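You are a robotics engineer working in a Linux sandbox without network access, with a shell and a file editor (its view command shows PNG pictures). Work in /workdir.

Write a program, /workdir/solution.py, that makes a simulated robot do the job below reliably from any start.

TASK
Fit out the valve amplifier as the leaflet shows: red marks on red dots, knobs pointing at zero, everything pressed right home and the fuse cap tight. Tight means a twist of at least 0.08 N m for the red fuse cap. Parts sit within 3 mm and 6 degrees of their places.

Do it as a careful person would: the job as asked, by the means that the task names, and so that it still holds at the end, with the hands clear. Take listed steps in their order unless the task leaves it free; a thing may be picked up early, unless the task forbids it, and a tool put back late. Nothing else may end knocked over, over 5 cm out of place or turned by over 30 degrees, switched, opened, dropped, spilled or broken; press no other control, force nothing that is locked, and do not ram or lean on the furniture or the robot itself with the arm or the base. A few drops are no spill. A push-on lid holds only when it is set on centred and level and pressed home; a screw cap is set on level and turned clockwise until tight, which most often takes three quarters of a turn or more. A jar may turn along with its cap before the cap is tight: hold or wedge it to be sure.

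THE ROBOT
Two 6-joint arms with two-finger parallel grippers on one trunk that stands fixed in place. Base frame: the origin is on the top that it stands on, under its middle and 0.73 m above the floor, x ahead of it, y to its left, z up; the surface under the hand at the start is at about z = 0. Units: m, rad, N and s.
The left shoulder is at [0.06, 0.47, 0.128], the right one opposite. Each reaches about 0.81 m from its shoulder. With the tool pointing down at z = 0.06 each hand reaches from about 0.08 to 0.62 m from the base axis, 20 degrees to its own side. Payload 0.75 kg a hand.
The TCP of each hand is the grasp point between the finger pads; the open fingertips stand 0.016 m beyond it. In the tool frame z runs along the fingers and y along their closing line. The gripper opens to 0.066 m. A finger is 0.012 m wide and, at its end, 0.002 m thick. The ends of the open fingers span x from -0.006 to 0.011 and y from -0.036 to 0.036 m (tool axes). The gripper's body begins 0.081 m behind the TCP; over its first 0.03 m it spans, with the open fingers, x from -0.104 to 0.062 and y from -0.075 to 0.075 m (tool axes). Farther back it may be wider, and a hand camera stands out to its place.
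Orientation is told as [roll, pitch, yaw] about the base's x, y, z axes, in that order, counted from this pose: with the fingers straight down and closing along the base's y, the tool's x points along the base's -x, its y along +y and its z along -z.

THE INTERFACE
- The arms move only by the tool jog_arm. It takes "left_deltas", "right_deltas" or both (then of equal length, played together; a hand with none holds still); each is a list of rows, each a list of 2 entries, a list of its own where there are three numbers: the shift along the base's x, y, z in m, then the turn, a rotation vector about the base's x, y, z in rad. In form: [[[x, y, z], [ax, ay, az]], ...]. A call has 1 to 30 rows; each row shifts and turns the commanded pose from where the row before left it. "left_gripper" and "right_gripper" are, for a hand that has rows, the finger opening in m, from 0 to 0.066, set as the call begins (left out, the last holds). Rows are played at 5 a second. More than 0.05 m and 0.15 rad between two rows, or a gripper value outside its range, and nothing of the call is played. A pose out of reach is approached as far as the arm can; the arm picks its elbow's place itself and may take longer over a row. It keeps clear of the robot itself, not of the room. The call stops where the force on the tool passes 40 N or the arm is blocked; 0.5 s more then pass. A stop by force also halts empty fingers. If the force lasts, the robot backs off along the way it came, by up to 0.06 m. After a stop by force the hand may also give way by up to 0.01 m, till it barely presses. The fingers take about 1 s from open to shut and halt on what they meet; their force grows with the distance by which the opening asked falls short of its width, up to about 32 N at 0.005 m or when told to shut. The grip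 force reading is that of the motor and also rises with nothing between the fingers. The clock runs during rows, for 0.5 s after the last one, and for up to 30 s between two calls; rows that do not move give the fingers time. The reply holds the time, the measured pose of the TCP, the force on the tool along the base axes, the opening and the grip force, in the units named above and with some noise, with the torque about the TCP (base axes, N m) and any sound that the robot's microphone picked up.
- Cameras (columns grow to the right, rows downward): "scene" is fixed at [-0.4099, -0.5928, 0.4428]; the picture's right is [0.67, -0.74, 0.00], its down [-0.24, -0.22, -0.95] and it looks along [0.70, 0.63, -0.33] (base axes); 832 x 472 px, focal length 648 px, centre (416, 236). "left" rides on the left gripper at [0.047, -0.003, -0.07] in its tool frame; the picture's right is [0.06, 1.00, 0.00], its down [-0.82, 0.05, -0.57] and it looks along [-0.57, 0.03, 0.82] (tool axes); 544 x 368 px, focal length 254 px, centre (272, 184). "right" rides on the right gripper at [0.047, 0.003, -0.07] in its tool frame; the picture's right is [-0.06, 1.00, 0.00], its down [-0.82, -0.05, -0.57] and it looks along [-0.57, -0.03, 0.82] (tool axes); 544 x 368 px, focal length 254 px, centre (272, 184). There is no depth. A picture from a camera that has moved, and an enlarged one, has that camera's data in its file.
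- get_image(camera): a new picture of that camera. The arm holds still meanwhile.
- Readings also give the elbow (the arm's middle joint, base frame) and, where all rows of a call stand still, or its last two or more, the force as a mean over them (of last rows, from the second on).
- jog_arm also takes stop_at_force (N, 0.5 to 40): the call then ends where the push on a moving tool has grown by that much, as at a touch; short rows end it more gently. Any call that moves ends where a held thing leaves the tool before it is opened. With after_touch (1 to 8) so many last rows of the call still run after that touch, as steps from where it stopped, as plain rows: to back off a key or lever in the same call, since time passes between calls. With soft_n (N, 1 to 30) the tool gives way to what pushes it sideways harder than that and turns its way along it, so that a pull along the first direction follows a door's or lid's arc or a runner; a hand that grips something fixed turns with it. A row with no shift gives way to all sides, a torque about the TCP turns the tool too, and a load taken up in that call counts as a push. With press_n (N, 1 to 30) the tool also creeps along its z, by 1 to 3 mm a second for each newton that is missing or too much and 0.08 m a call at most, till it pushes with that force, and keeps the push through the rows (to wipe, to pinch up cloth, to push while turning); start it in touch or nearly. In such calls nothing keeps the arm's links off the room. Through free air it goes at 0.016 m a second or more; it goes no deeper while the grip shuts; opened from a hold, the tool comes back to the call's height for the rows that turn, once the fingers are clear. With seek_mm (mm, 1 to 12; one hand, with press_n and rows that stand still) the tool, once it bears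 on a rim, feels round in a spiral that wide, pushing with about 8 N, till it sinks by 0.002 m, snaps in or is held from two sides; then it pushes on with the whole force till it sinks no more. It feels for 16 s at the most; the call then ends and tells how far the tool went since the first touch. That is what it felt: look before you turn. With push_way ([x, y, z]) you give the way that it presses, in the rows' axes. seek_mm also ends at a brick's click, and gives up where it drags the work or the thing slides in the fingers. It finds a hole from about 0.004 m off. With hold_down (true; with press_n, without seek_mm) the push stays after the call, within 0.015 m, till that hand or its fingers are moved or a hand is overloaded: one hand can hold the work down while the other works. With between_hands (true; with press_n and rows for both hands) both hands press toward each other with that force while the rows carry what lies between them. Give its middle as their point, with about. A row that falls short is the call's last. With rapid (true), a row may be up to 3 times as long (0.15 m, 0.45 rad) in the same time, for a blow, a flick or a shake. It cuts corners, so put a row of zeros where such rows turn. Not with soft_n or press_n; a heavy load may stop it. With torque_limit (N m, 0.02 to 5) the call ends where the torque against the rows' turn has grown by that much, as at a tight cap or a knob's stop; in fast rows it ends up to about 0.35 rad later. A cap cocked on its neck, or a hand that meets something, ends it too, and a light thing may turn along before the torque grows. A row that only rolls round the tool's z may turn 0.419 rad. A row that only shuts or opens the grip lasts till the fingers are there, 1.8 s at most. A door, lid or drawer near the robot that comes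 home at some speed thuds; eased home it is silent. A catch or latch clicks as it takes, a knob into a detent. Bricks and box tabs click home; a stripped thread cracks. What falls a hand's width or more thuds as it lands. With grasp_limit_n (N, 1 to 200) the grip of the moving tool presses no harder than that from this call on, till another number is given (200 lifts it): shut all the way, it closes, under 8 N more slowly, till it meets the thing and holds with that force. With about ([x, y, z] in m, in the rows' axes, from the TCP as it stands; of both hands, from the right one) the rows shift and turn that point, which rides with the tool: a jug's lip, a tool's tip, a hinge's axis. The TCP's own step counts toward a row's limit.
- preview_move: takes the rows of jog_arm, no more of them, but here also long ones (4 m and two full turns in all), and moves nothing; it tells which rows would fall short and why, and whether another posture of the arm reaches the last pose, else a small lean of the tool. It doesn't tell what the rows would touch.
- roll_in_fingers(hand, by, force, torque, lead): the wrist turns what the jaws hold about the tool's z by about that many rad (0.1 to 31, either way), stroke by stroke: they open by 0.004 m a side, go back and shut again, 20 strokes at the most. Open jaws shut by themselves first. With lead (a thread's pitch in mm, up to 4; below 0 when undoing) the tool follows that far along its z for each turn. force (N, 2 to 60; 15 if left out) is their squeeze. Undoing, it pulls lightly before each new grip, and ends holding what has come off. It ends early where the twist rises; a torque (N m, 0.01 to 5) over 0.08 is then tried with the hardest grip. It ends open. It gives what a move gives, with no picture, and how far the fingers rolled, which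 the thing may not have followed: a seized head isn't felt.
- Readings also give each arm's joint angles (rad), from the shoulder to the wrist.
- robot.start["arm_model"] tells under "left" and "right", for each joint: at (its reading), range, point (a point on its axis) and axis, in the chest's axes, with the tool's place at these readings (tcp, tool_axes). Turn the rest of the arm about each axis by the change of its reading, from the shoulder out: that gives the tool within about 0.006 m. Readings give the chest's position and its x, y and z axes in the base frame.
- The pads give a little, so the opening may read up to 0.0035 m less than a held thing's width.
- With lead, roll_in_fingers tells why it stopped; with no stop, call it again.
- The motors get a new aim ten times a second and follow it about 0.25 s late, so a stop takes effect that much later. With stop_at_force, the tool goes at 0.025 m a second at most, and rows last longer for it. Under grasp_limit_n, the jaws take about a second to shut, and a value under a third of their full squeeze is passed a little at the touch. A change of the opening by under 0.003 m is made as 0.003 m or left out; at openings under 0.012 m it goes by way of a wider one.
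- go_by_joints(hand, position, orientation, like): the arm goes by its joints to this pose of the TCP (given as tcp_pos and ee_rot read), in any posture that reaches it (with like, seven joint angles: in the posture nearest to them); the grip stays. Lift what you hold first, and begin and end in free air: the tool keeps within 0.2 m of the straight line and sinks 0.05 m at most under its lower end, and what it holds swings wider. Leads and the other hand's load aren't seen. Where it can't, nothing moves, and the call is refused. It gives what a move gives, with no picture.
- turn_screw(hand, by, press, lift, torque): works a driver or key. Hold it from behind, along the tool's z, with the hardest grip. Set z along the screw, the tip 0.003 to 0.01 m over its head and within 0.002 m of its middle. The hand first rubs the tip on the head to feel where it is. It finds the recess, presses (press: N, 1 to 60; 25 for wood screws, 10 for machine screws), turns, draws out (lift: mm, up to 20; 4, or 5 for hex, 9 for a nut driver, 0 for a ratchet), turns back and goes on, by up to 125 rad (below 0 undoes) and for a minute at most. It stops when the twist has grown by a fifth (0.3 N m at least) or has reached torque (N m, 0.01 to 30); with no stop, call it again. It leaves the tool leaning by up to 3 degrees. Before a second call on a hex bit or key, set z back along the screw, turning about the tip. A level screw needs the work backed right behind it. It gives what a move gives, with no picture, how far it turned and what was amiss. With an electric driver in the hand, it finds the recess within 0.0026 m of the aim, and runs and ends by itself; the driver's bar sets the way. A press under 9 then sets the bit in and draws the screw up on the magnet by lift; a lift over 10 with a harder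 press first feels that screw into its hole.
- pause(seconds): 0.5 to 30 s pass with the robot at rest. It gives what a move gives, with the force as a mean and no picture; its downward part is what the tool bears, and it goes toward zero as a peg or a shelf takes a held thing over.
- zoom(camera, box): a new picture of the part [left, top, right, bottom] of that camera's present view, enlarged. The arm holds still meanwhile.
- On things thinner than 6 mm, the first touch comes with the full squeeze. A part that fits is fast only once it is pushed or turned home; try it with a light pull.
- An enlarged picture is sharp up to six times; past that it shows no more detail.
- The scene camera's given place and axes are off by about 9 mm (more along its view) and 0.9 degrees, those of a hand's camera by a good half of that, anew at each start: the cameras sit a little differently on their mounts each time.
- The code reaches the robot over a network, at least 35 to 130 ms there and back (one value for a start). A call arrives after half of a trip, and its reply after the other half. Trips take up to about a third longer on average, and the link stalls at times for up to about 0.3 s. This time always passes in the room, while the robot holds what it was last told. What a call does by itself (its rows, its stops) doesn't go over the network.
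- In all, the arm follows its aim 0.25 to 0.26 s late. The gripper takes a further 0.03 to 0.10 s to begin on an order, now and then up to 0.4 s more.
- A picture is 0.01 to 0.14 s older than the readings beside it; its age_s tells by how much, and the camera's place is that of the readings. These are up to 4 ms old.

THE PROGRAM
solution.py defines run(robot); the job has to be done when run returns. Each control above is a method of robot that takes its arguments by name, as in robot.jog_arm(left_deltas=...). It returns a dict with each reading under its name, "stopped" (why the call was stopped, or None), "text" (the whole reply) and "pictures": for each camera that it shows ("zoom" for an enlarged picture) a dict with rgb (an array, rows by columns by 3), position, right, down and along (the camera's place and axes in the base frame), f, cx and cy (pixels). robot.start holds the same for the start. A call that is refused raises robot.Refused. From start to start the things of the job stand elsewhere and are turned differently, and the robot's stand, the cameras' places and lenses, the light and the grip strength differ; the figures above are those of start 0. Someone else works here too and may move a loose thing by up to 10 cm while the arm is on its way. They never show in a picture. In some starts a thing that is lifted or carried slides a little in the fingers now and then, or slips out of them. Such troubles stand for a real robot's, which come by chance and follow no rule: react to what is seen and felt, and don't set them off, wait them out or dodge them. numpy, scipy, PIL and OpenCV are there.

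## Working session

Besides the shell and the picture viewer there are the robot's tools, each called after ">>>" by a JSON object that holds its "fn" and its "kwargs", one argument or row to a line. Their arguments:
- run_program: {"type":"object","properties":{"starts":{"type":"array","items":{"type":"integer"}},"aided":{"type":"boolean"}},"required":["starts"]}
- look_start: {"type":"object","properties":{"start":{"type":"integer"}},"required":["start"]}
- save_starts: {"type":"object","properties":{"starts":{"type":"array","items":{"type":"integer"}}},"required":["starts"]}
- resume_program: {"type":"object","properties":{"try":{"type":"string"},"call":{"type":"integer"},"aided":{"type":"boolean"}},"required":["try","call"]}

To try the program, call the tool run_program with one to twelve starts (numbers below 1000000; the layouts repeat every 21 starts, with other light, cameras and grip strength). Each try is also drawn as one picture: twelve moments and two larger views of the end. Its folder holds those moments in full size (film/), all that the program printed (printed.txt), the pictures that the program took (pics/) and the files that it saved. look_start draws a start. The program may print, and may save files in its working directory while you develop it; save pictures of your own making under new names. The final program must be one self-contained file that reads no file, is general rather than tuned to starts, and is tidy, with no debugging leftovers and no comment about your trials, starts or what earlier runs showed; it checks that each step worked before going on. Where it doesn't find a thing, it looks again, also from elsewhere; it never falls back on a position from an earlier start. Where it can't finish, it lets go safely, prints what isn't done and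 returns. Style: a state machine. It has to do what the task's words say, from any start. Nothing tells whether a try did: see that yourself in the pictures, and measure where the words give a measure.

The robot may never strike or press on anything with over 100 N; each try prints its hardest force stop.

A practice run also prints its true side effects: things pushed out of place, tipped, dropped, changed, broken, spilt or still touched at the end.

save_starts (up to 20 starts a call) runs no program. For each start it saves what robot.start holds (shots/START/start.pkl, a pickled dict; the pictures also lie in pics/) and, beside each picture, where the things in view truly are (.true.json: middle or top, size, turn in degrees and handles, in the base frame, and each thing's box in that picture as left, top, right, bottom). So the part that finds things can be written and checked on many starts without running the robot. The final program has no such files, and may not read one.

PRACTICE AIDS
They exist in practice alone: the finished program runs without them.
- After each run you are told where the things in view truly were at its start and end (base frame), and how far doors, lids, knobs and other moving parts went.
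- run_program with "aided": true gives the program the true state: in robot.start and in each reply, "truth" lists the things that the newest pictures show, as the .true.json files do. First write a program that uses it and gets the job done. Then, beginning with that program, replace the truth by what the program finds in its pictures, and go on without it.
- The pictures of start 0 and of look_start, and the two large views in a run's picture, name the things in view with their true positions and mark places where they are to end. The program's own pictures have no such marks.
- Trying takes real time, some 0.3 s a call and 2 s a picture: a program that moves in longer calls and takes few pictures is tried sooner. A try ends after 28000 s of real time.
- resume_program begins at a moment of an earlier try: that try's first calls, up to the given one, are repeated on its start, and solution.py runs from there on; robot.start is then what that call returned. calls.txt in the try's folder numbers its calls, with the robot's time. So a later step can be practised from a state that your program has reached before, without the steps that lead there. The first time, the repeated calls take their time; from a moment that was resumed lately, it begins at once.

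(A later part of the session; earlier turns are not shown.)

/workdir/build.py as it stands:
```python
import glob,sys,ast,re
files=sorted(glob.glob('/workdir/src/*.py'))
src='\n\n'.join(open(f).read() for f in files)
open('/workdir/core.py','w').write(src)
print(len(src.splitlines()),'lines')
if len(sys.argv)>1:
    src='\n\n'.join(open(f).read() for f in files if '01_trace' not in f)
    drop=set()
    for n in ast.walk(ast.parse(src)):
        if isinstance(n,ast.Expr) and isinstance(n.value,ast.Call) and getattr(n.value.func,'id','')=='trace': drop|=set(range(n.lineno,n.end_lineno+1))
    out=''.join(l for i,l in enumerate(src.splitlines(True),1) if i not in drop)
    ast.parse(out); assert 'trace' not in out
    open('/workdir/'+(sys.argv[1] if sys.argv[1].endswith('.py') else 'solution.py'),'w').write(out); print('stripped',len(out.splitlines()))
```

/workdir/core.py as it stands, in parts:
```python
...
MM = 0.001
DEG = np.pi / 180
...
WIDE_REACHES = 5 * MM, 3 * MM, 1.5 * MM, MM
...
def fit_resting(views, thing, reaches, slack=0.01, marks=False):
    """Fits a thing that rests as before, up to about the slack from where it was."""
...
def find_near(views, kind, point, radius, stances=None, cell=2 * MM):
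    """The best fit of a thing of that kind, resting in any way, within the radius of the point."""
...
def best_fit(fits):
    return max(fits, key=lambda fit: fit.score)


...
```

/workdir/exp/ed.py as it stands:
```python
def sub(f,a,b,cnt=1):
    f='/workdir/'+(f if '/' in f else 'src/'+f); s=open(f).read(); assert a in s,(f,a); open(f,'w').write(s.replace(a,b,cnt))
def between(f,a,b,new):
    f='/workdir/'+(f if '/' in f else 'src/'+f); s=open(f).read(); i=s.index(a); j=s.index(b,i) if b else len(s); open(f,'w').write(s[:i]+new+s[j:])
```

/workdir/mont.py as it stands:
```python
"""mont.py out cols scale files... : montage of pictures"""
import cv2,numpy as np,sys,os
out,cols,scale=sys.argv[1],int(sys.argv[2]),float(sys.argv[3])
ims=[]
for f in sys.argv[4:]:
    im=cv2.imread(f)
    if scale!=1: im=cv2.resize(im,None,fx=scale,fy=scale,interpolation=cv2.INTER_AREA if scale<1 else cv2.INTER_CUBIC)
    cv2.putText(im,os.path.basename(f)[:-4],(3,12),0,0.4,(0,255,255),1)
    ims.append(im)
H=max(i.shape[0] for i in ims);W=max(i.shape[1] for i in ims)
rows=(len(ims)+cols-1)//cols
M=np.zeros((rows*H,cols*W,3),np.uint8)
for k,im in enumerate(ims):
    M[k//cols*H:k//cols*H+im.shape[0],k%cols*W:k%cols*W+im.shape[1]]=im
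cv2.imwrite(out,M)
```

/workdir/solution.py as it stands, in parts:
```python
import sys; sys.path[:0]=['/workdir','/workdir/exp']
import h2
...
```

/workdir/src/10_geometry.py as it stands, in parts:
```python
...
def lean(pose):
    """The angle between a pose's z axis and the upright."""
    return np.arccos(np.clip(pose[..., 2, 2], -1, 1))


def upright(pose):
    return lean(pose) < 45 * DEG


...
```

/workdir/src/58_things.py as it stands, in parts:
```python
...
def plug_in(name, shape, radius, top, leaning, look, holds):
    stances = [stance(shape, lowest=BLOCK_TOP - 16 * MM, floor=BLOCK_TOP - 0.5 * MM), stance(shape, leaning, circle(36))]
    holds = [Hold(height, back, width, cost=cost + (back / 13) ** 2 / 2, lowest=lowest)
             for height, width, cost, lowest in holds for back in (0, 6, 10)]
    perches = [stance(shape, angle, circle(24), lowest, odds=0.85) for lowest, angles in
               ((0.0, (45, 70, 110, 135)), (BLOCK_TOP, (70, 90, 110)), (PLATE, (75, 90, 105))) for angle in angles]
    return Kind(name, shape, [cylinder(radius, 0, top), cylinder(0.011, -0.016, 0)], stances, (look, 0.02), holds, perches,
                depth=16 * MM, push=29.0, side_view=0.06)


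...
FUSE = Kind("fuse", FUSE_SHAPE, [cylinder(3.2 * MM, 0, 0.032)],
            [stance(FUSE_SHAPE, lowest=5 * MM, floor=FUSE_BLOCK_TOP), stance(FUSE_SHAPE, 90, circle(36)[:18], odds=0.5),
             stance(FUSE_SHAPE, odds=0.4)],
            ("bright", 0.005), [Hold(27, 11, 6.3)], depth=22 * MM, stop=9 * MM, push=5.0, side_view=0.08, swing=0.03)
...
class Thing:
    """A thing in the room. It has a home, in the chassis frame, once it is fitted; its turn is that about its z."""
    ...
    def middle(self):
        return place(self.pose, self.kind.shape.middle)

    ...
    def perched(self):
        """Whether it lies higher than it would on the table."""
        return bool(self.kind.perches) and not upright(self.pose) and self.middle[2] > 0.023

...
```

```bash
cd /workdir; cat src/74_planning.py src/80_handling.py
```

```text
# ------------------------------------------------------------------------------------------------
# Planning a part's way home. Where no one grip suits both ends, the part goes from hand to hand,
# or it is set down on the way and taken again, by either hand: upright if that will do (a valve in
# the block, anything else on the table), or else lying in the open.
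# ------------------------------------------------------------------------------------------------

LEG_COST, HAND_OVER_COST, LAST_RESORT = 1.5, 2.6, 30.0
# The costs that are good enough without any rest on the way, and with upright rests alone.
GOOD_ENOUGH = 2.5, 8.5
# How much wider than a part the fingers open when it goes from hand to hand.
HAND_OVER_PLAY = 0.016


def tool_costs(cell, arm, thing, tools, gap, rise):
    """How awkward the tool poses are, infinite where they can't be had.

    The hand has to be able to come and go along its fingers, and to lift the thing by the rise.
    """
    costs = np.full(len(tools), np.inf)
    joints = arm.solve(np.array([tools, shift(UP * rise) @ tools, tools @ shift(-UP * STAND_OFF)]), 0.015)
    fine = np.flatnonzero(np.ptp(joints, axis=0).max(-1) < 0.9)
    for some in np.array_split(fine, len(fine) // 300 + 1):
        room = arm_clearance(arm, joints[:, some], cell.furniture(thing), gap).min(0)
        over_table = arm_clearance(arm, joints[0, some], [TABLE], gap)
        leeway = arm.leeway(joints[:, some]).min(0)
        awkward = sum(weight * np.maximum(1 - spare / enough, 0) ** power for spare, enough, weight, power in
                      ((leeway, 0.25, 0.8, 2), (leeway, 0.1, 3, 2), (room, 12 * MM, 1.5, 1), (room, 3.5 * MM, 3, 1)))
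        costs[some] = np.where((room > 0) & (over_table > 0.5 * MM), awkward, np.inf)
    return costs


def hold_costs(cell, arm, thing, places, grips, rise=STAND_OFF, most_slant=10 * DEG):
    """How ill each grip suits the thing at each place: places by grips. The fingers should close level."""
    poses, gaps = np.array([grip.pose for grip in grips]), np.array([grip.gap for grip in grips])
    slants = np.arcsin(np.abs(places[:, 2, :3] @ poses[:, :3, 1].T).clip(max=1))
    from_above = places[:, 2, :3] @ poses[:, :3, 2].T < 0.05
    costs = np.full(slants.shape, np.inf)
    for gap in np.unique(gaps):
        rows, columns = np.nonzero((slants < most_slant) & from_above & (gaps == gap))
        costs[rows, columns] = tool_costs(cell, arm, thing, places[rows] @ poses[columns], gap, rise)
    return costs + slants / (15 * DEG) + [grip.cost for grip in grips]


def fitting_costs(cell, arm, thing, step, grips):
    """As hold_costs, at the step's homes. It helps if the hand's own camera sees the red mark."""
    poses = np.array([grip.pose for grip in grips])
    costs = 0.5 * np.array([grip.cost for grip in grips])
    if thing.kind in PLUG_INS:
        costs += 0.25 * (1 + unit(place(poses, CAMERA_ON_TOOL)[:, :2])[:, 1])
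    rise = thing.kind.depth + thing.kind.headroom
    return costs + hold_costs(cell, arm, thing, cell.chassis @ step.homes, grips, rise)


def open_places(cell, thing, pose, yaws, count):
    """The pose, taken to some of the places on the table that are well clear of all else."""
    poses = on_table(*grid(np.arange(0.11, 0.52, 0.03), np.arange(-0.33, 0.34, 0.03), yaws)) @ pose
    free = clearance(*placed_balls(poses, thing.kind.balls), cell.furniture(thing)) > 0.022
    return poses[cell.random.permutation(np.flatnonzero(free))[:count]]


def standing_places(cell, thing):
    """Poses in which the thing can be stood upright, but for its turn."""
    if thing.kind in PLUG_INS:
        others = [other.middle for other in cell.things if other is not thing and other.kind in PLUG_INS]
        return shift(np.reshape([hole for hole in holes_for(thing.kind, cell.things)
                                 if all(length((hole - middle)[:2]) > 0.03 for middle in others)], (-1, 3)))
    yaws, count = (circle(12)[:6], 400) if thing.kind is GUARD else ([0.0], 40 * (thing.kind is not FUSE))
    return open_places(cell, thing, thing.kind.stances[0].pose, yaws, count)


def lying_places(cell, thing):
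    """Poses in which the thing can be laid down, but for its turn."""
    can_lie = thing.kind in (*PLUG_INS, GUARD)
    return open_places(cell, thing, thing.kind.stances[can_lie].pose, circle(12), 300 * can_lie)


def hands_apart(grips, other):
    """How far a hand with each of the grips stays from the other hand with its grip."""
    balls = gripper_balls(other.width + HAND_OVER_PLAY)
    centres, radii = placed_balls(np.array([grip.pose for grip in grips]), balls)
    distances = (cdist(centres.reshape(-1, 3), moved(other.pose, balls[:, :3])) - radii).min(1)
    return (distances.reshape(len(grips), -1) - radii).min(1)


def meeting_place(cell, giver, taking):
    """A pose in the air for the held part at which both hands are at ease, each on its own side."""
    x, y, z, azimuth, tilt, roll = grid([0.22, 0.32], [-0.08, 0, 0.08], [0.24], circle(12), DEG * np.arange(10, 91, 20), circle(12))
    poses = shift(np.column_stack([x, y, z])) @ pointing(azimuth, tilt, roll) @ inverse(giver.grip.pose)
    costs = np.zeros(len(poses))
    for arm, grip in ((giver, giver.grip), (cell.other(giver), taking)):
        tools = poses @ grip.pose
        costs += tool_costs(cell, arm, giver.held, tools, WIDE_OPEN, 0.0) + tools[:, :3, 2] @ [0, 2 * arm.side, 1]
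    if not np.isfinite(costs).any():
        raise Setback(f"the hands cannot meet at the {giver.held.kind.name}")
    return poses[cell.varied(costs).argmin()]


class Plan:
    """What it costs to get a part home with each grip, and from each rest.

    places: where it could be set down; a rest is such a place and a turn about the part's own axis
    tables: hold_costs at the places; arms by places by sides by grips from one side
    direct, endings: the costs of getting home at once, and in the best way; arms by sides by grips
    remaining: the costs from the rests on; places by turns
    """

    def __init__(self, cell, thing, step):
        self.cell, self.thing, self.step = cell, thing, step
        self.grips, self.sides = grips_for(thing.kind), thing.kind.sides
        self.places, self.remaining = np.empty((0, 4, 4)), np.empty((0, self.sides))
        self.finders = [standing_places, lying_places]
        direct = self.by_sides(lambda arm: fitting_costs(cell, arm, thing, replace(step, turns=np.zeros(1)), self.grips))
        self.direct = np.min([np.roll(direct[:, 0], side, 1)
                              for side in range(0, self.sides, self.sides // len(step.turns))], 0)
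        self.tables = direct[:, :0]
        self.endings = self.direct + (0 if thing.turn_known else np.inf)

    def by_sides(self, costs_for):
        costs = np.array([costs_for(arm) for arm in self.cell.arms], np.float32)
        return costs.reshape(*costs.shape[:2], self.sides, len(self.grips) // self.sides)

    def hand_over_costs(self, arm, grips):
        """The other hand's best grips, and what it costs to get home by each of them from each of the arm's grips."""
        costs = self.direct[self.cell.arms.index(self.cell.other(arm))].ravel()
        best = np.argsort(costs)[:20 * (self.thing.kind in PLUG_INS)]
        table = [np.where(hands_apart(grips, self.grips[index]) > 5 * MM, costs[index], np.inf) for index in best]
        return [self.grips[index] for index in best], HAND_OVER_COST + np.reshape(table, (-1, len(grips)))

    @cached_property
    def without_rests(self):
        handed = self.by_sides(lambda arm: self.hand_over_costs(arm, self.grips)[1].min(0, initial=np.inf)[None])
        return np.minimum(self.direct, handed[:, 0])

    def spread(self, endings, remaining):
        """Lowers the endings and the remaining costs by what each makes of the other."""
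        endings, remaining = endings.copy(), remaining.copy()
        for _ in range(3):
            for side in range(self.sides):
                onward = (self.tables + np.roll(endings, side, 1)[:, None]).min((0, 2, 3))
                remaining[:, side] = np.minimum(remaining[:, side], LEG_COST + onward)
            for side in range(self.sides):
                onward = (self.tables + remaining[:, side, None, None]).min(1, initial=np.inf)
                endings = np.minimum(endings, np.roll(onward, -side, 1))
        return endings, remaining

    def widen(self):
        """Takes the next kind of rests into the plan. The mark of a part is sure to show only when it stands."""
        places = self.finders.pop(0)(self.cell, self.thing)
        table = self.by_sides(lambda arm: hold_costs(self.cell, arm, self.thing, places, self.grips))
        self.places, self.tables = np.vstack([self.places, places]), np.hstack([self.tables, table])
        unknown = np.full((len(self.places), self.sides), LAST_RESORT, np.float32)
        self.endings, self.remaining = self.spread(self.without_rests, unknown)
        if not self.thing.turn_known:
            standing = np.where(upright(self.places)[:, None], self.remaining, unknown)
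            self.endings, self.remaining = self.spread(self.direct + np.inf, standing)

    def choose_grip(self):
        """The arm and the grip with which to take the part from where it rests."""
        cell, thing = self.cell, self.thing
        first = cell.varied(self.by_sides(
            lambda arm: hold_costs(cell, arm, thing, thing.pose[None], self.grips, most_slant=35 * DEG))[:, 0])
        for enough in GOOD_ENOUGH:
            if np.isfinite(first).any() and (first + self.endings).min() > enough:
                self.widen()
        costs = (first + self.endings).reshape(len(cell.arms), -1)
        if not np.isfinite(costs).any():
            raise Setback(f"no hand can take the {thing.kind.name} from where it is")
        which, index = np.unravel_index(costs.argmin(), costs.shape)
        trace("grip", cost=costs.min(), arm=cell.arms[which], grip=self.grips[index])
        return cell.arms[which], self.grips[index]

    def rest_costs(self, arm):
        """All rests, and what it costs to get the held part home by way of each."""
        rests = (self.places[:, None] @ turn("z", circle(self.sides))).reshape(-1, 4, 4)
        return rests, hold_costs(self.cell, arm, self.thing, rests, [arm.grip])[:, 0] + self.remaining.ravel()

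    def costs_ahead(self, arm):
        """What it costs to get the held part home: by way of a rest, at once, and by way of the other hand."""
        if not self.thing.turn_known:
            return np.array([0, np.inf, np.inf])
        at_once = fitting_costs(self.cell, arm, self.thing, self.step, [arm.grip]).min() - 1.0
        if at_once > GOOD_ENOUGH[1] and standing_places in self.finders:
            self.widen()
        costs = self.rest_costs(arm)[1], at_once, self.hand_over_costs(arm, [arm.grip])[1]
        trace("place", costs=np.round([np.min(cost, initial=np.inf) for cost in costs], 1))
        return np.array([np.min(cost, initial=np.inf) for cost in costs])

    def choose_home(self, arm):
        """The held part's home in the chassis frame."""
        costs = fitting_costs(self.cell, arm, self.thing, self.step, [arm.grip])[:, 0]
        return self.step.homes[self.cell.varied(costs).argmin()]

    def choose_taking(self, arm):
        """The other hand's grip on the held part."""
        grips, costs = self.hand_over_costs(arm, [arm.grip])
        return grips[self.cell.varied(costs[:, 0]).argmin()]

    def choose_rest(self, arm, in_the_open):
        """Where to set the held part down; as it hangs now if it has no better rest."""
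        while True:
            rests, costs = self.rest_costs(arm)
            costs[upright(rests) & (in_the_open and self.thing.kind in PLUG_INS)] = np.inf
            costs += 2 * length(place(rests) - place(arm.carried().pose))
            if costs.min(initial=np.inf) < LAST_RESORT or not self.finders:
                return rests[self.cell.varied(costs).argmin()] if np.isfinite(costs).any() else self.last_rest(arm)
            self.widen()

    def last_rest(self, arm):
        pose = shift(-arm.carried().middle) @ arm.held.pose
        pose[2, 3] -= moved(pose, self.thing.kind.shape.corners)[:, 2].min()
        places = open_places(self.cell, self.thing, pose, circle(12), 300)
        costs = tool_costs(self.cell, arm, self.thing, places @ arm.grip.pose, arm.grip.gap, STAND_OFF)
        if not np.isfinite(costs).any():
            raise Setback(f"there is no place for the {self.thing.kind.name} as it is held")
        return places[self.cell.varied(costs + length(place(places)[:, :2] - [0.3, 0])).argmin()]
# ------------------------------------------------------------------------------------------------
# Looking closely, taking and setting down
# ------------------------------------------------------------------------------------------------

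def close_look(arm, thing, margin):
    """A picture enlarged round a thing."""
    return arm.look(moved(thing.pose, thing.kind.balls[:, :3]), margin)


def go_and_look(cell, thing, tilts, liking=None):
    """Looks at a thing from close by, with the nearer camera if it can; liking rates the directions to look from."""
    distance = max(0.2, 2.0 * length(np.ptp(thing.kind.shape.corners, axis=0)))
    points = moved(thing.pose, thing.kind.balls[:, :3])
    points = points[points[:, 2] > floor_under(thing)][::max(1, len(points) // 12)]
    nearer = cell.nearest(thing.middle)
    for arm, shares in ((nearer, (1, 1.3)), (nearer, (0.7, 1.7)), (cell.other(nearer), (0.7, 1, 1.3, 1.7))):
        joints, far, tilt, azimuth = vantages(arm, thing.middle, distance * np.array(shares), DEG * np.array(tilts))
        if len(joints):
            costs = 0.12 * travel(arm.joints, joints) + far - 2 * cell.sees(arm, joints, points, thing).mean(1)
            costs += tilt if liking is None else -liking(-pointing(azimuth, tilt, 0)[:, :3, 2])
            cell.park(cell.other(arm))
            with suppress(NoWay):
                cell.go_to_best(arm, joints, costs)
                return close_look(arm, thing, 0.03)
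    raise Setback(f"no camera can get at the {thing.kind.name}")


def fit_nearby(view, kind, thing):
    """The fit of that kind of thing about where the given one is thought to be."""
    radius = min(0.012 + thing.kind.size / 6, 0.028)
    if kind is not FUSE:
        return find_near([view], kind, thing.middle, radius, kind.stances + kind.perches * thing.perched)
    return fit_in_block(view, thing) if floor_under(thing) > 0 else find_near([view], FUSE, thing.middle, radius, FUSE.stances[1:])


def locate(cell, thing):
    """Finds the thing's pose from close by, and tells it from its look-alike; returns the view.

    A thing that turns out to be some way off is looked at anew, since part of it may have been out of the picture.
    """
    tilts = (5, 20, 35, 50) if floor_under(thing) < 0 else (25, 35) if thing.kind is FUSE else (45, 55)
    view, aim = go_and_look(cell, thing, tilts), thing
    for looks_left in (2, 1, 0):
        fit = fit_nearby(view, thing.kind, aim)
        found = Thing(thing.kind, fit.pose)
        if not looks_left or fit.score < FAINT_FIT or length(found.middle - aim.middle) < 0.012:
            break
        view, aim = close_look(view.arm, found, 0.035), found
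    for other in cell.loose(LOOK_ALIKES.get(thing.kind))[:1]:
        rival = fit_nearby(view, other.kind, aim)
        trace("rival", score=rival.score)
        if rival.score > max(fit.score + 0.03, GOOD_FIT):
            thing.kind, other.kind, fit = other.kind, thing.kind, rival
    trace("locate", view=view, thing=thing, fit=fit)
    if fit.score < GOOD_FIT:
        raise cell.refute(thing)
    change = inverse(thing.pose) @ fit.pose
    thing.turn_known &= bool(length(place(change, thing.kind.shape.middle) - thing.kind.shape.middle) < 7 * MM and lean(change) < 0.15)
    thing.pose = fit.pose @ turn("z", -heading(change) * (thing.turn_known and bool(thing.kind.shape.marks)))
    return view


def search_near(cell, kind, point, radius=0.09):
    """Looks for a part round the point, however it may have come to rest there; returns it, or None."""
    arm, steps = cell.nearest(point), np.linspace(-radius, radius, 5)
    area = plane(point[0] + steps, point[1] + steps, 0.03).reshape(-1, 3)
    joints, _, tilt, _ = vantages(arm, area.mean(0), [0.28, 0.34], DEG * np.array([5, 18, 30]))
    cell.park(cell.other(arm))
    costs = 0.1 * travel(arm.joints, joints) + 2 * tilt - 4 * in_sight(arm, joints, area).mean(1)
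    cell.go_to_best(arm, joints, costs, [cylinder(2 * radius, 0, 0.165, *point[:2])])
    view = arm.look(area, kind.size / 3).without([body for thing in cell.things if thing.kind.holds for body in thing.bodies])
    stances = [rest for rest in kind.stances + kind.perches if rest.floor < 0]
    found = Thing(kind, find_near([view], kind, point, radius, stances, 1.5 * MM + kind.size / 40).pose)
    fit = rescored([view], kind, fit_resting([view], found, WIDE_REACHES[1:]))
    trace("search", view=view, thing=found, fit=replace(fit, support=np.zeros(len(kind.shape.body))))
    return Thing(kind, fit.pose) if fit.score > FAIR_FIT else None


def find_mark(cell, thing, view):
    """Finds how a part is turned about its axis, from as many sides as it takes.

    If the mark does not show, it is taken to be on the side that was seen least, unless the part
    lies just as it was laid down, with the mark out of sight.
    """
    shape, turns = thing.kind.shape, circle(36)
    facing = place(thing.pose @ turn("z", turns), [0, -1, 0]) - place(thing.pose)
    unseen = np.ones(len(facing))
    for attempt in range(4):
        if attempt:
            view = go_and_look(cell, thing, (20, 35, 50, 60),
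                               lambda ways: 4 * (ways @ facing.T > 0.45) @ unseen / unseen.sum())
        body = fit_resting([view], thing, WIDE_REACHES[:3], 4 * MM)
        turned = Thing(thing.kind, best_turn([view], shape, body.pose, floor_under(thing)))
        fit = fit_resting([view], turned, (2 * MM, 1.2 * MM), marks=True)
        trace("mark", view=view, thing=thing, fit=fit)
        if mark_shown(view, fit, shape):
            thing.pose, thing.turn_known = fit.pose, True
            return
        unseen *= 1 - 0.9 * np.clip(2 * facing @ unit(place(view.pose) - thing.middle), 0, 1)
        if thing.turn_known and facing[0, 2] < -0.5:
            return
    thing.turn_known &= bool(unseen[0] > 0.3 and not upright(thing.pose))
    if not thing.turn_known:
        thing.pose = thing.pose @ turn("z", turns[unseen.argmax()])


def way_in(tool):
    """Tool poses on the way from the stand-off to the given one."""
    return tool @ shift(-UP * np.linspace(STAND_OFF, 0, 5)[:, None])


def last_look(arm, thing):
    """The pose of a thing as the hand that is about to take it sees it."""
    view = close_look(arm, thing, 0.012)
    in_fuse_block = thing.kind is FUSE and floor_under(thing) > 0
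    fit = fit_in_block(view, thing) if in_fuse_block else fit_resting([view], thing, WIDE_REACHES[:3], 4 * MM)
    trace("last look", view=view, thing=thing, fit=fit)
    if fit.score < GOOD_FIT:
        raise Setback(f"the {thing.kind.name} does not show before the fingers")
    return fit.pose


def close_on(arm, thing, grip, gap):
    """Comes in from the stand-off with the fingers that far open, and shuts them on the thing."""
    target = thing.pose @ grip.pose
    onward = target[:3, 2]
    arm.set_gap(gap)
    arm.line(shift(-onward * 0.03) @ target)
    arm.settle(shift(-onward * 0.03) @ target, onward, tolerance=(gap - grip.width) / 6, tries=2)
    arm.line(target, 0.15)
    arm.settle(target, onward, tolerance=1.2 * MM, tries=2)
    arm.set_gap(0.0)
    trace("closed", arm=arm, thing=thing, grip=grip, target=target, gap=gap)
    if not grip.width - 6 * MM < arm.opening < grip.width + 3 * MM:
        arm.set_gap(gap)
        raise Setback(f"the fingers did not close on the {thing.kind.name}")
    arm.held, arm.grip = thing, replace(grip, pose=inverse(thing.pose) @ arm.tool)


def take(cell, arm, thing, grip):
    """Takes hold of a thing at rest, after a last look from just before it, and lifts it."""
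    cell.park(cell.other(arm))
    for _ in range(3):
        stand_off = way_in(thing.pose @ grip.pose)[:1]
        cell.go(arm, arm.reach(stand_off)[0], cell.free_gap(arm, thing, stand_off, grip.gap, WIDE_OPEN))
        expected, thing.pose = thing.pose, last_look(arm, thing)
        if length(place(thing.pose) - place(expected)) < 6 * MM:
            break
    close_on(arm, thing, grip, cell.free_gap(arm, thing, way_in(thing.pose @ grip.pose), grip.gap, grip.width + 0.024))
    arm.back_off(UP)
    update_hold(arm)


def hand_over(cell, giver, grip):
    """Gives the held part to the other hand, which takes it with that grip."""
    taker, thing = cell.other(giver), giver.held
    pose = meeting_place(cell, giver, grip)
    cell.park(taker)
    cell.go(giver, giver.reach(pose @ giver.grip.pose))
    check_hold(giver)
    cell.go(taker, taker.reach(way_in(giver.carried().pose @ grip.pose)[0]), WIDE_OPEN)
    view = close_look(taker, giver.carried(), 0.012).without(finger_corners(giver.tool, giver.opening))
    fit = fit_outlines([view], thing.kind.shape.body, thing.pose, thing.pose @ shift(thing.kind.shape.middle),
                       [3 * MM, 3 * MM, 2 * MM, 0.02, 0.02, 1e-4], WIDE_REACHES[:3])
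    trace("offered", view=view, thing=thing, fit=fit)
    if fit.score > FAIR_FIT:
        thing.pose = fit.pose
    close_on(taker, thing, grip, grip.width + HAND_OVER_PLAY)
    giver.held = None
    giver.set_gap(giver.grip.width + HAND_OVER_PLAY)
    giver.back_off(-giver.tool[:3, 2], 0.09)
    update_hold(taker)


def update_hold(arm):
    """Finds with the hand's own camera how the part sits in the fingers; returns whether it has stayed."""
    thing = arm.carried()
    if arm.has_lost_hold():
        raise Setback(f"the {thing.kind.name} slipped out of the fingers")
    view = close_look(arm, thing, 0.01)
    fit = fit_held([view], thing, arm.grip, (2.5 * MM, 1.5 * MM, MM), slack=0.1)
    slid = fit_held([view], thing, arm.grip, WIDE_REACHES)
    trace("slid", score=slid.score, kept=fit.score)
    if slid.score > fit.score + 0.08:
        fit = slid
    if fit.score < PLAIN_FIT:
        wide = arm.look()
        swung = search_held(wide, thing, arm.grip)
        stayed = fit_held([wide], Thing(thing.kind, fit.pose), arm.grip, (1.5 * MM, MM), slack=0.1)
        trace("swung", view=wide, thing=thing, fit=swung, stayed=stayed.score)
        if swung.score > stayed.score + 0.12:
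            fit = swung
    trace("held", view=view, thing=thing, fit=fit, arm=arm)
    if fit.score < GOOD_FIT:
        return True
    arm.grip.pose = inverse(fit.pose) @ arm.tool
    corners = thing.kind.shape.corners
    return length(moved(fit.pose, corners) - moved(thing.pose, corners)).max() < 8 * MM


def check_hold(arm):
    if not update_hold(arm):
        raise Slid(f"the {arm.held.kind.name} has slid in the fingers")


def let_go(cell, arm):
    """Opens the fingers and draws them back."""
    thing, arm.held = arm.carried(), None
    arm.set_gap(cell.free_gap(arm, thing, arm.tool[None], arm.grip.gap, arm.grip.width + 0.02))
    arm.back_off(-arm.tool[:3, 2])


def correct_for_block(cell, arm, rest):
    """The rest in the valve block as the hand that holds a part over it sees it."""
    block, = cell.loose(VALVE_BLOCK)
    view = close_look(arm, block, 0.01).without([body for thing in cell.things if thing.kind in PLUG_INS for body in thing.bodies])
    fit = fit_resting([view], block, WIDE_REACHES[:3], 4 * MM)
    trace("block", view=view, thing=block, fit=fit)
    if fit.amount.sum() < 0.12:
        return rest
    if fit.score < GOOD_FIT:
        raise Missing(VALVE_BLOCK)
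    change, block.pose = flattened(fit.pose) @ inverse(flattened(block.pose)), fit.pose
    return change @ rest


def set_down(cell, arm, rest):
    """Sets the held part down in a resting pose; one that stops on the rim of a block's hole feels for it."""
    thing = arm.held
    in_block = thing.kind in PLUG_INS and upright(rest) and np.isclose(rest[2, 3], BLOCK_TOP)
    spare = 5 * MM if in_block else 9 * MM
    rest = rest @ shift(-PINS_MIDDLE * in_block)
    cell.park(cell.other(arm))
    cell.go(arm, arm.reach(shift(UP * STAND_OFF) @ rest @ arm.grip.pose))
    check_hold(arm)
    if in_block:
        rest = correct_for_block(cell, arm, rest)
    feet = moved(inverse(arm.grip.pose), thing.kind.tips if upright(rest) else [thing.kind.shape.middle])
    above = shift(UP * (in_block * thing.kind.depth + spare)) @ rest @ arm.grip.pose
    arm.line(above, 0.15)
    arm.settle(above, -UP, feet)
    trace("above rest", arm=arm, thing=thing, rest=rest)

    def lower():
        distance = arm.carried().pose[2, 3] - rest[2, 3] + spare
        return arm.push(-UP, distance, feet.mean(0), lambda _: 4.0) - spare

    height = lower()
    if in_block and height > spare:
        arm.seek(-UP, 5)
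        height = lower() if update_hold(arm) else np.inf
    if height > spare or in_block and height < 0.7 * MM - spare:
        arm.back_off(UP)
        raise Missing(VALVE_BLOCK) if in_block else Setback(f"the {thing.kind.name} met something on its way down")
    let_go(cell, arm)
    thing.pose = shift(np.append(place(thing.pose)[:2] - place(rest)[:2], 0)) @ rest
```

```bash
cd /workdir; cat sh.sh; ./sh.sh 035_start92 2 0.8 1 2 3 4; ls runs/035_start92 | head
```

```text
#!/bin/bash
# sh.sh run cols scale n1 n2 ... -> v/a.png
r=$1; c=$2; s=$3; shift 3; f=""; for n in "$@"; do f="$f $(printf 'runs/%s/t/%03d.jpg' $r $n)"; done; python3 mont.py v/a.png $c $s $f
calls.pkl
calls.txt
cp
film
film.png
log.txt
pics
printed.txt
records.pkl
solution.py
```

View /workdir/v/a.png

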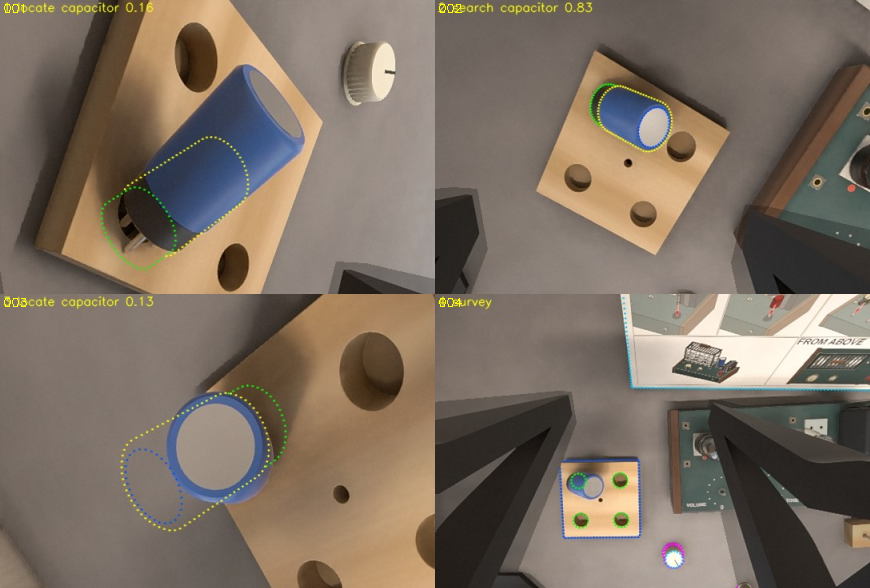

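```bash
cd /workdir; grep -n "upright" src/*.py | cut -c1-200; sed -n 1,122p src/10_geometry.py
```

```text
src/10_geometry.py:68:    """The angle between a pose's z axis and the upright."""
src/10_geometry.py:72:def upright(pose):
src/58_things.py:148:        return bool(self.kind.perches) and not upright(self.pose) and self.middle[2] > 0.023
src/62_examining.py:11:    return thing.kind.stances[0].floor if upright(thing.pose) and thing.pose[2, 3] > 2.5 * MM else -1.0
src/62_examining.py:17:    if upright(thing.pose):
src/62_examining.py:22:    spin = 0.2 if marks or not upright(thing.pose) or len(thing.kind.stances[0].turns) > 1 else 1e-4
src/74_planning.py:3:# or it is set down on the way and taken again, by either hand: upright if that will do (a valve in
src/74_planning.py:8:# The costs that are good enough without any rest on the way, and with upright rests alone.
src/74_planning.py:62:    """Poses in which the thing can be stood upright, but for its turn."""
src/74_planning.py:154:            standing = np.where(upright(self.places)[:, None], self.remaining, unknown)
src/74_planning.py:202:            costs[upright(rests) & (in_the_open and self.thing.kind in PLUG_INS)] = np.inf
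src/80_handling.py:102:    thing.turn_known &= bool(unseen[0] > 0.3 and not upright(thing.pose))
src/80_handling.py:230:    in_block = thing.kind in PLUG_INS and upright(rest) and np.isclose(rest[2, 3], BLOCK_TOP)
src/80_handling.py:238:    feet = moved(inverse(arm.grip.pose), thing.kind.tips if upright(rest) else [thing.kind.shape.middle])
src/90_job.py:126:        blocks = cell.loose(VALVE_BLOCK) if thing.kind in PLUG_INS and not upright(thing.pose) else []
src/90_job.py:135:        if upright(thing.pose) and not thing.turn_known:
# ------------------------------------------------------------------------------------------------
# Geometry
# ------------------------------------------------------------------------------------------------

def shift(vector):
    """The pose(s) that move by a vector."""
    vector = np.asarray(vector, float)
    pose = np.zeros(vector.shape[:-1] + (4, 4)) + np.eye(4)
    pose[..., :3, 3] = vector
    return pose


def turn(axis, angle):
    """The pose(s) that turn about the axis 'x', 'y' or 'z'."""
    angle = np.asarray(angle, float)
    i, j = {"x": (1, 2), "y": (2, 0), "z": (0, 1)}[axis]
    pose = np.zeros(angle.shape + (4, 4)) + np.eye(4)
    pose[..., i, i] = pose[..., j, j] = np.cos(angle)
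    pose[..., j, i] = np.sin(angle)
    pose[..., i, j] = -np.sin(angle)
    return pose


def motion(vector):
    """The pose for six numbers: a shift, then a rotation vector."""
    pose = shift(vector[:3])
    pose[:3, :3] = cv2.Rodrigues(np.array(vector[3:6], float))[0]
    return pose


def rotation_vector(pose):
    return Rotation.from_matrix(pose[..., :3, :3]).as_rotvec()


def numbers(pose):
    """The six numbers of a pose; undoes motion()."""
    return np.concatenate([pose[..., :3, 3], rotation_vector(pose)], -1)


def inverse(pose):
    return np.linalg.inv(pose)


def moved(pose, points):
    """Points (n x 3) given in the frame of the pose(s), told in the frame outside."""
    return np.asarray(points, float) @ np.swapaxes(pose[..., :3, :3], -1, -2) + pose[..., None, :3, 3]


def place(pose, point=(0, 0, 0)):
    """One point given in the frame of the pose(s), told in the frame outside."""
    return pose[..., :3, :3] @ np.asarray(point, float) + pose[..., :3, 3]


def on_table(x, y, yaw, z=0.0):
    return shift(np.stack(np.broadcast_arrays(x, y, z), -1)) @ turn("z", yaw)


def heading(pose):
    """The direction of a pose's x axis, seen from above."""
    return np.arctan2(pose[..., 1, 0], pose[..., 0, 0])


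def flattened(pose):
    return on_table(pose[0, 3], pose[1, 3], heading(pose))


def lean(pose):
    """The angle between a pose's z axis and the upright."""
    return np.arccos(np.clip(pose[..., 2, 2], -1, 1))


def upright(pose):
    return lean(pose) < 45 * DEG


def wrapped(angle):
    return (angle + np.pi) % (2 * np.pi) - np.pi


def length(vectors):
    return np.linalg.norm(vectors, axis=-1)


def unit(vectors):
    return vectors / (length(vectors)[..., None] + 1e-15)


def along(vector):
    """The matrix that keeps of any vector the part along this one."""
    return np.outer(vector, vector) / (vector @ vector)


def grid(*axes):
    """All combinations of the values, one array for each list of values."""
    return [values.ravel() for values in np.meshgrid(*axes, indexing="ij")]


def circle(count):
    return np.arange(count) * 2 * np.pi / count


def lathe(profile, x=0.0, y=0.0, sides=32):
    """The corners of a round body; the profile lists heights and radii."""
    return [[x + r * np.cos(a), y + r * np.sin(a), z] for z, r in profile for a in circle(sides)]


def brick(xs, ys, zs):
    return list(itertools.product(xs, ys, zs))


def between(first, last, count):
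    """Poses from the first to the last along a straight line, both included."""
    share = np.linspace(0, 1, count)[:, None]
    poses = shift(place(first) + share * (place(last) - place(first)))
    swing = rotation_vector(last @ inverse(first))
    poses[:, :3, :3] = Rotation.from_rotvec(share * swing).as_matrix() @ first[:3, :3]
    return poses


def pointing(azimuth, tilt, roll):
    """Tool orientation(s): the fingers lean from straight down toward the azimuth, then roll."""
    return turn("z", azimuth) @ turn("y", np.pi - np.asarray(tilt)) @ turn("z", roll)
```

```bash
cd /workdir; cat src/30_arm.py
```

```text
# ------------------------------------------------------------------------------------------------
# One arm with its gripper and camera. The joints are soft and stick, so every move leads the
# motors' aim by the sag and the friction, and exact moves are corrected on the readings.
# ------------------------------------------------------------------------------------------------

WIDE_OPEN = 0.066
STAND_OFF = 0.06
STICKING = np.array([4.0, 9.0, 7.5, 3.0, 3.5, 5.0]) * 1e-3
COMPLIANCE = np.array([6.5, 5.0, 5.0, 8.0, 10.0, 60.0]) * 1e-3
SAG_PER_LEVER = np.array([[0, 25, 0, 0, 0, 0], [0, 32, 37, 0, 0, 0], [0, 0, 0, 88, 60, 0]]) * 1e-3
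ROW_SHIFT, ROW_TURN, ROWS_PER_CALL = 0.046, 0.138, 30
IDLE_FORCE, BEARING_FORCE, MOST_FORCE = 4.0, 17.0, 34.0
STILL_ROW = [[0.0, 0.0, 0.0], [0.0, 0.0, 0.0]]


def camera_pose(picture):
    left, _, right = np.linalg.svd(np.array([picture[key] for key in ("right", "down", "along")]).T)
    pose = shift(picture["position"])
    pose[:3, :3] = left @ right
    return pose


class Link:
    """The robot's controls, with the newest readings and the count of parts heard to snap home."""

    def __init__(self, robot):
        self.robot = robot
        self.readings = robot.start
        self.snaps = 0

    def call(self, control, **arguments):
        try:
            reply = getattr(self.robot, control)(**arguments)
        except self.robot.Refused as refusal:
            raise Setback(f"{control} was refused: {refusal}") from refusal
        if "left_tcp_pos" in reply:
            self.readings = reply
        self.snaps += ("snap" in str(reply.get("heard"))) - ("pop" in str(reply.get("heard")))
        return reply


class Arm:
    def __init__(self, link, name):
        self.link, self.name, self.side = link, name, SIDES[name]
        self.offsets = np.zeros(6)
        self.lead = np.zeros(6)
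        self.gap = WIDE_OPEN
        self.held = self.grip = None
        self.refused = []
        picture = link.robot.start["pictures"][name]
        self.mount = self.given_mount = inverse(self.read_pose()) @ camera_pose(picture)
        self.size = np.array(picture["rgb"].shape[1::-1])
        self.focal = picture["f"]

    # Readings

    def reading(self, key):
        return np.array(self.link.readings[f"{self.name}_{key}"], float)

    def read_pose(self):
        pose = shift(self.reading("tcp_pos"))
        pose[:3, :3] = Rotation.from_euler("xyz", self.reading("ee_rot")).as_matrix()
        return pose @ turn("y", np.pi)

    def read_joints(self):
        """The motors' angles; the tool's pose gives them with more digits than their own reading."""
        rough = self.reading("joint angles")[[0, 1, 3, 4, 5, 6]] * [-self.side, 1, 1, -self.side, 1, -self.side]
        fine = solve_joints(self.side, self.read_pose(), 1 if rough[4] >= 0 else -1)
        return fine if np.all(np.abs(fine - rough) < 0.01) else rough

    @property
    def joints(self):
        return self.read_joints() + self.offsets

    @property
    def tool(self):
        return tool_pose(self.side, self.joints)

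    @property
    def opening(self):
        return float(self.reading("opening"))

    # What it holds

    def carried(self):
        """The held thing, with its pose brought up to date."""
        self.held.pose = self.tool @ inverse(self.grip.pose)
        return self.held

    @property
    def load(self):
        """The held thing as balls in the tool's frame, with some room for it to swing."""
        if self.held is None:
            return None
        centres, radii = placed_balls(inverse(self.grip.pose), self.held.kind.balls)
        return np.column_stack([centres, radii + 0.1 * length(centres)])

    def has_lost_hold(self):
        """Whether the held thing has left the fingers; with a very thin one their opening does not tell."""
        return bool(self.held) and (self.grip.lost or 4 * MM < self.grip.width and self.opening < max(self.grip.width - 0.012, 1.2 * MM))

    # Reach

    def solve(self, tools, margin=0.0):
        """The joints for tool pose(s), NaN where out of reach or within the margin of a limit."""
        joints = solve_joints(self.side, tools)
        return np.where(self.leeway(joints)[..., None] >= margin, joints, np.nan)

    def leeway(self, joints):
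        """How far the joints are from their limits and from postures that the robot has refused.

        An elbow that is nearly straight gains little reach by turning, so its leeway counts less.
        """
        motors = joints - self.offsets
        return np.min([np.minimum((motors - JOINT_LOW) * [1, 1, 0.3, 1, 1, 1], JOINT_HIGH - motors).min(-1),
                       *(length(joints - posture) - 0.15 for posture in self.refused)], 0)

    def within_range(self, joints):
        return np.clip(joints, JOINT_LOW + self.offsets + [0.1, 0.1, 0.25, 0.1, 0.1, 0.1], JOINT_HIGH + self.offsets - 0.1)

    # Motion

    def sag(self, joints):
        frames = link_poses(self.side, joints)
        masses = place(frames[2]), place(frames[3]), place(frames[5], UP * HAND / 2)
        return -sum(per_lever * jacobian(self.side, joints, point)[..., 2, :]
                    for per_lever, point in zip(SAG_PER_LEVER, masses))

    def aim_for(self, joints, lead):
        return tool_pose(self.side, joints - self.offsets - self.sag(joints) + lead)

    def leads_for(self, path):
        """By how much the aim has to lead the joints along a path, against their friction."""
        leads = [self.lead]
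        for step in np.diff(path, axis=0):
            leads.append(np.clip(leads[-1] + 4 * step, -STICKING, STICKING))
        return np.array(leads)

    def plan_rows(self, path, pace):
        """Rows that run through the joint path, easing in and out, and the aim's lead at their end."""
        path = np.vstack([self.joints, path])
        steps = np.maximum(1, np.ceil(np.abs(np.diff(path, axis=0)).max(1) / 0.02)).astype(int)
        dense = np.vstack([np.linspace(a, b, n, endpoint=False) for a, b, n in zip(path, path[1:], steps)]
                          + [path[-1]])
        leads = self.leads_for(dense)
        aims = self.aim_for(dense, leads)
        effort = np.maximum(length(np.diff(place(aims), axis=0)) / ROW_SHIFT,
                            length(rotation_vector(aims[1:] @ inverse(aims[:-1]))) / ROW_TURN)
        effort = np.maximum(effort, np.abs(np.diff(dense, axis=0)).max(1) / 0.25)
        progress = np.concatenate([[0], np.cumsum(effort + 1e-9)])
        speeds = np.ones(int(progress[-1] / pace + 2.0))
        speeds[[0, -1]] = 0.5
        marks = np.concatenate([[0], np.cumsum(speeds)]) * progress[-1] / speeds.sum()
        table = np.hstack([dense, leads])
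        samples = np.array([np.interp(marks, progress, column) for column in table.T]).T
        return self.rows_through(self.aim_for(samples[:, :6], samples[:, 6:])), leads[-1]

    @staticmethod
    def rows_through(aims):
        shifts = np.diff(place(aims), axis=0)
        turns = rotation_vector(aims[1:] @ inverse(aims[:-1]))
        return [[a.tolist(), b.tolist()] for a, b in zip(shifts, turns)]

    def jog(self, rows, gap=None, **options):
        if gap is not None:
            self.gap = float(np.clip(gap, 0, WIDE_OPEN))
            options[f"{self.name}_gripper"] = self.gap
        reply = self.link.call("jog_arm", **{f"{self.name}_deltas": rows}, **options)
        if self.held and "left the tool" in str(reply["stopped"]):
            self.grip.lost = True
        return reply

    def can_follow(self, path):
        """Whether the robot's own check lets the whole path through."""
        rows, _ = self.plan_rows(path, 1.0)
        merged = []
        for chunk in np.array_split(np.array(rows), min(len(rows), ROWS_PER_CALL)):
            swing = np.eye(4)
            for vector in chunk[:, 1]:
                swing = motion([0, 0, 0, *vector]) @ swing
            merged.append([chunk[:, 0].sum(0).tolist(), rotation_vector(swing).tolist()])
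        reply = self.link.call("preview_move", **{f"{self.name}_deltas": merged})
        return "fall short" not in reply["text"]

    def play(self, rows, gap=None):
        """Plays rows in free air; a stop or a row that falls short is a setback."""
        for first in range(0, len(rows), ROWS_PER_CALL):
            reply = self.jog(rows[first:first + ROWS_PER_CALL], gap)
            if reply["stopped"] or "out of reach" in reply["text"]:
                self.lead = np.zeros(6)
                raise Setback(f"the {self.name} arm was held up: {reply['stopped'] or 'out of reach'}")

    def follow(self, path, pace=1.0, gap=None):
        rows, self.lead = self.plan_rows(path, pace)
        self.play(rows, gap)

    def reach(self, tools):
        """The joints for tool pose(s) that have to be in reach."""
        joints = self.solve(tools, margin=-0.012)
        if not np.isfinite(joints).all():
            raise Setback(f"the {self.name} arm cannot reach that far")
        return joints

    def line(self, tool, pace=0.25, gap=None):
        """Takes the tool along a straight line."""
        self.follow(self.reach(between(self.tool, tool, 8)[1:]), pace, gap)

    def back_off(self, way, distance=STAND_OFF):
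        """Takes the tool that way, as far as is in reach."""
        joints = self.solve(shift(np.linspace(0, distance, 9)[1:, None] * way) @ self.tool, margin=-0.012)
        path = list(itertools.takewhile(lambda posture: np.isfinite(posture[0]), joints))
        if path:
            self.follow(path, 0.2)

    def rates(self, joints, way):
        """How fast the joints turn (rad/m) while the tool goes that way."""
        return np.linalg.solve(jacobian(self.side, joints, place(tool_pose(self.side, joints))), [*way, 0, 0, 0])

    def lead_along(self, joints, way):
        """The lead that keeps the joints going while the tool goes that way."""
        return STICKING * np.clip(self.rates(joints, way) / 0.3, -1, 1)

    def settle(self, target, onward, points=((0, 0, 0),), tolerance=0.7 * MM, tries=4):
        """Brings points of the tool's frame to where the target pose puts them.

        Each try backs off a little and comes in again the way that the tool is to go on, so the
        joints stick alike each time and the error that was read can be taken off. A tool that bears
        on something stays where it is.
        """
        goal = self.reach(target)
        sweep = np.outer([-2, -2, -0.8, 0.1, 0.7, 1, 1], np.where(self.rates(goal, onward) < 0, -STICKING, STICKING))
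        for _ in range(tries):
            misses = moved(self.tool, points) - moved(target, points)
            if length(misses - 0.6 * np.outer(misses @ onward, onward)).max() < tolerance:
                break
            if -self.reading("wrist_force") @ onward > BEARING_FORCE:
                return self.relax(onward)
            start, aims = self.aim_for(self.joints, self.lead), self.aim_for(goal, sweep)
            self.lead = sweep[-1]
            self.play(self.rows_through(np.concatenate([between(start, aims[0], 3)[:-1], aims])))

    def push(self, way, distance, point, limit):
        """Takes the tool straight along the way; the point, in its frame, is where it may meet something.

        Where it is held up, the aim is led by as much as the soft joints give under a force along
        the way alone, till something snaps home or the force has grown by limit(distance left).
        Returns the distance left.
        """
        target, left = shift(way * distance) @ self.tool, distance
        aim, force, felt, snaps = self.aim_for(self.joints, self.lead), 0.0, [], self.link.snaps
        while left > 0.6 * MM:
            pose = shift(-way * max(left - 2.5 * MM, 0)) @ target
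            goal = self.reach(pose)
            torques = jacobian(self.side, goal, place(pose, point))[:3].T @ way * force
            aim, last = self.aim_for(goal, self.lead_along(goal, way) + COMPLIANCE * torques), aim
            reply = self.jog(self.rows_through(between(last, aim, 3)))
            left, before = (place(target, point) - place(self.tool, point)) @ way, left
            felt.append(-self.reading("wrist_force") @ way)
            trace("push", arm=self, force=force, left=left, miss=numbers(inverse(shift(place(target, point))) @ self.tool @ inverse(target) @ shift(place(target, point))), reply=reply)
            if reply["stopped"]:
                self.lead = np.zeros(6)
                return left
            if before - left < MM:
                most = min(min(*felt[:2], IDLE_FORCE) + limit(left), MOST_FORCE)
                if self.link.snaps > snaps or felt[-1] > most or force > limit(left) + 6:
                    break
                force += 2.5
            elif before - left > 4 * MM:
                force = max(force - 2.5, 0.0)
        self.lead = solve_joints(self.side, aim) - self.read_joints() + self.sag(self.joints)
        self.relax(way)
        return left

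    def relax(self, way):
        """Takes the force off after a push."""
        lead = self.lead_along(self.joints, way) / 2
        self.jog(self.rows_through(between(self.aim_for(self.joints, self.lead), self.aim_for(self.joints, lead), 4)))
        self.lead = lead

    def seek(self, way, reach_mm):
        """Feels round, pushing along the way, till what the hand holds sinks into its hole; returns how far it sank."""
        trace("seek", arm=self, before=True)
        before = place(self.tool)
        self.jog([STILL_ROW] * 3, press_n=10, seek_mm=reach_mm, push_way=way.tolist())
        trace("seek", arm=self, before=False)
        self.lead = np.zeros(6)
        return (place(self.tool) - before) @ way

    def set_gap(self, gap, **options):
        return self.jog([STILL_ROW] * 4, gap, **options)

    # Camera

    def look(self, points=None, margin=0.0):
        """A picture, enlarged round the points if there are any."""
        if points is None:
            return View(self.link.call("get_image", camera=self.name)["pictures"][self.name], self)
        local = moved(inverse(self.tool @ self.mount), points)
        depth = np.maximum(local[:, 2:], 0.02)
        pixels = self.size / 2 + self.focal * local[:, :2] / depth
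        room = self.focal * margin / depth
        low = np.clip((pixels - room).min(0), 0, self.size)
        high = np.clip((pixels + room).max(0), 0, self.size)
        share = np.clip(((high - low) / self.size).max(), 1 / 5, 1)
        if share > 0.9:
            return self.look()
        half = self.size * share / 2
        middle = np.clip((low + high) / 2, half, self.size - half)
        box = np.round([*(middle - half), *(middle + half)]).astype(int).tolist()
        return View(self.link.call("zoom", camera=self.name, box=box)["pictures"]["zoom"], self)
```

```bash
cd /workdir; python3 - <<'E'
import sys; sys.path.insert(0,'/workdir/exp')
from ed import *
sub('10_geometry.py',"return lean(pose) < 45 * DEG","return lean(pose) < 12 * DEG")
sub('58_things.py','''        """Whether it lies higher than it would on the table."""
        return bool(self.kind.perches) and not upright(self.pose) and self.middle[2] > 0.023''','''        """Whether it leans, or lies higher than it would on the table."""
        return bool(self.kind.perches and not upright(self.pose) and self.middle[2] > 0.023)''')
sub('58_things.py',"((0.0, (45, 70, 110, 135)),","((0.0, (25, 45, 70, 110, 135)),")
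sub('80_handling.py','''    if kind is not FUSE:
        return find_near([view], kind, thing.middle, radius, kind.stances + kind.perches * thing.perched)
''','''    if thing.perched:
        return best_fit([fit_resting([view], Thing(kind, thing.pose), (8 * MM, *WIDE_REACHES[:3])),
                         find_near([view], kind, thing.middle, radius, kind.stances + kind.perches)])
    if kind is not FUSE:
        return find_near([view], kind, thing.middle, radius)
''')
E
python3 build.py; grep -n "BLOCK_TOP =\|BLOCK_TOP," src/5*.py | head -3; cat solution.py
```

```text
3107 lines
src/54_shapes.py:99:BLOCK_TOP, FUSE_BLOCK_TOP = 21 * MM, 16 * MM
src/58_things.py:85:               ((0.0, (25, 45, 70, 110, 135)), (BLOCK_TOP, (70, 90, 110)), (PLATE, (75, 90, 105))) for angle in angles]
import sys; sys.path[:0]=['/workdir','/workdir/exp']
import h2
def prep(j):
    j.legs=0; j.searched=False; j.last_had=j.thing; j.steps=[h2.STEPS[3]]
def run(robot): h2.resumed('033_start92',817,prep)(robot)
```

>>> {"fn": "resume_program", "kwargs": {
  "try": "033_start92",
  "call": 817,
  "aided": true
}}

```text
start 92: the program ran to its end; ended at 1470 s after 125 calls; force stops 0; side effects: none; picture: runs/036_start92/film.png
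truly, at the start (base frame, m): amplifier chassis middle [0.38, 0.016, 0.048], turned -87.0 degrees; ceramic fuse middle [0.244, -0.161, 0.021], turned -85.0 degrees; small valve middle [0.389, 0.411, 0.015], turned -177.0 degrees; small valve middle [0.206, 0.275, 0.015], turned 147.0 degrees; large valve middle [0.39, 0.274, 0.018], turned 168.0 degrees; red fuse cap middle [0.227, -0.236, 0.011], turned -108.0 degrees; large cream knob middle [0.201, 0.158, 0.01], turned -58.0 degrees; small cream knob middle [0.133, 0.029, 0.01], turned -39.0 degrees; valve guard middle [0.445, -0.304, 0.032], turned -7.0 degrees; beech fuse block middle [0.244, -0.161, 0.008], turned -85.0 degrees; beech valve block middle [0.305, 0.27, 0.011], turned -90.0 degrees; leaflet middle [0.584, 0.02, 0.133], turned -90.0 degrees; green dotted key middle [0.365, -0.398, 0.009], turned -89.0 degrees
truly, at the end (base frame, m): amplifier chassis middle [0.38, 0.016, 0.048], turned -87.0 degrees; ceramic fuse middle [0.244, -0.161, 0.021], turned -85.0 degrees; small valve middle [0.4, 0.121, 0.08], turned -88.0 degrees; small valve middle [0.403, 0.073, 0.08], turned -87.0 degrees; large valve middle [0.406, 0.021, 0.089], turned -88.0 degrees; blue can capacitor middle [0.421, -0.037, 0.074], turned -87.0 degrees; red fuse cap middle [0.227, -0.236, 0.011], turned -108.0 degrees; large cream knob middle [0.201, 0.158, 0.01], turned -58.0 degrees; small cream knob middle [0.133, 0.029, 0.01], turned -39.0 degrees; valve guard middle [0.445, -0.304, 0.032], turned -7.0 degrees; black key middle [0.22, -0.445, 0.015], turned -89.0 degrees; black key middle [0.22, -0.5, 0.015], turned -92.0 degrees; purple dotted key middle [0.365, -0.452, 0.009], turned -90.0 degrees; green dotted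 key middle [0.365, -0.398, 0.009], turned -89.0 degrees; black key middle [0.22, -0.555, 0.015], turned -86.0 degrees; orange dotted key middle [0.365, -0.506, 0.009], turned -91.0 degrees
```

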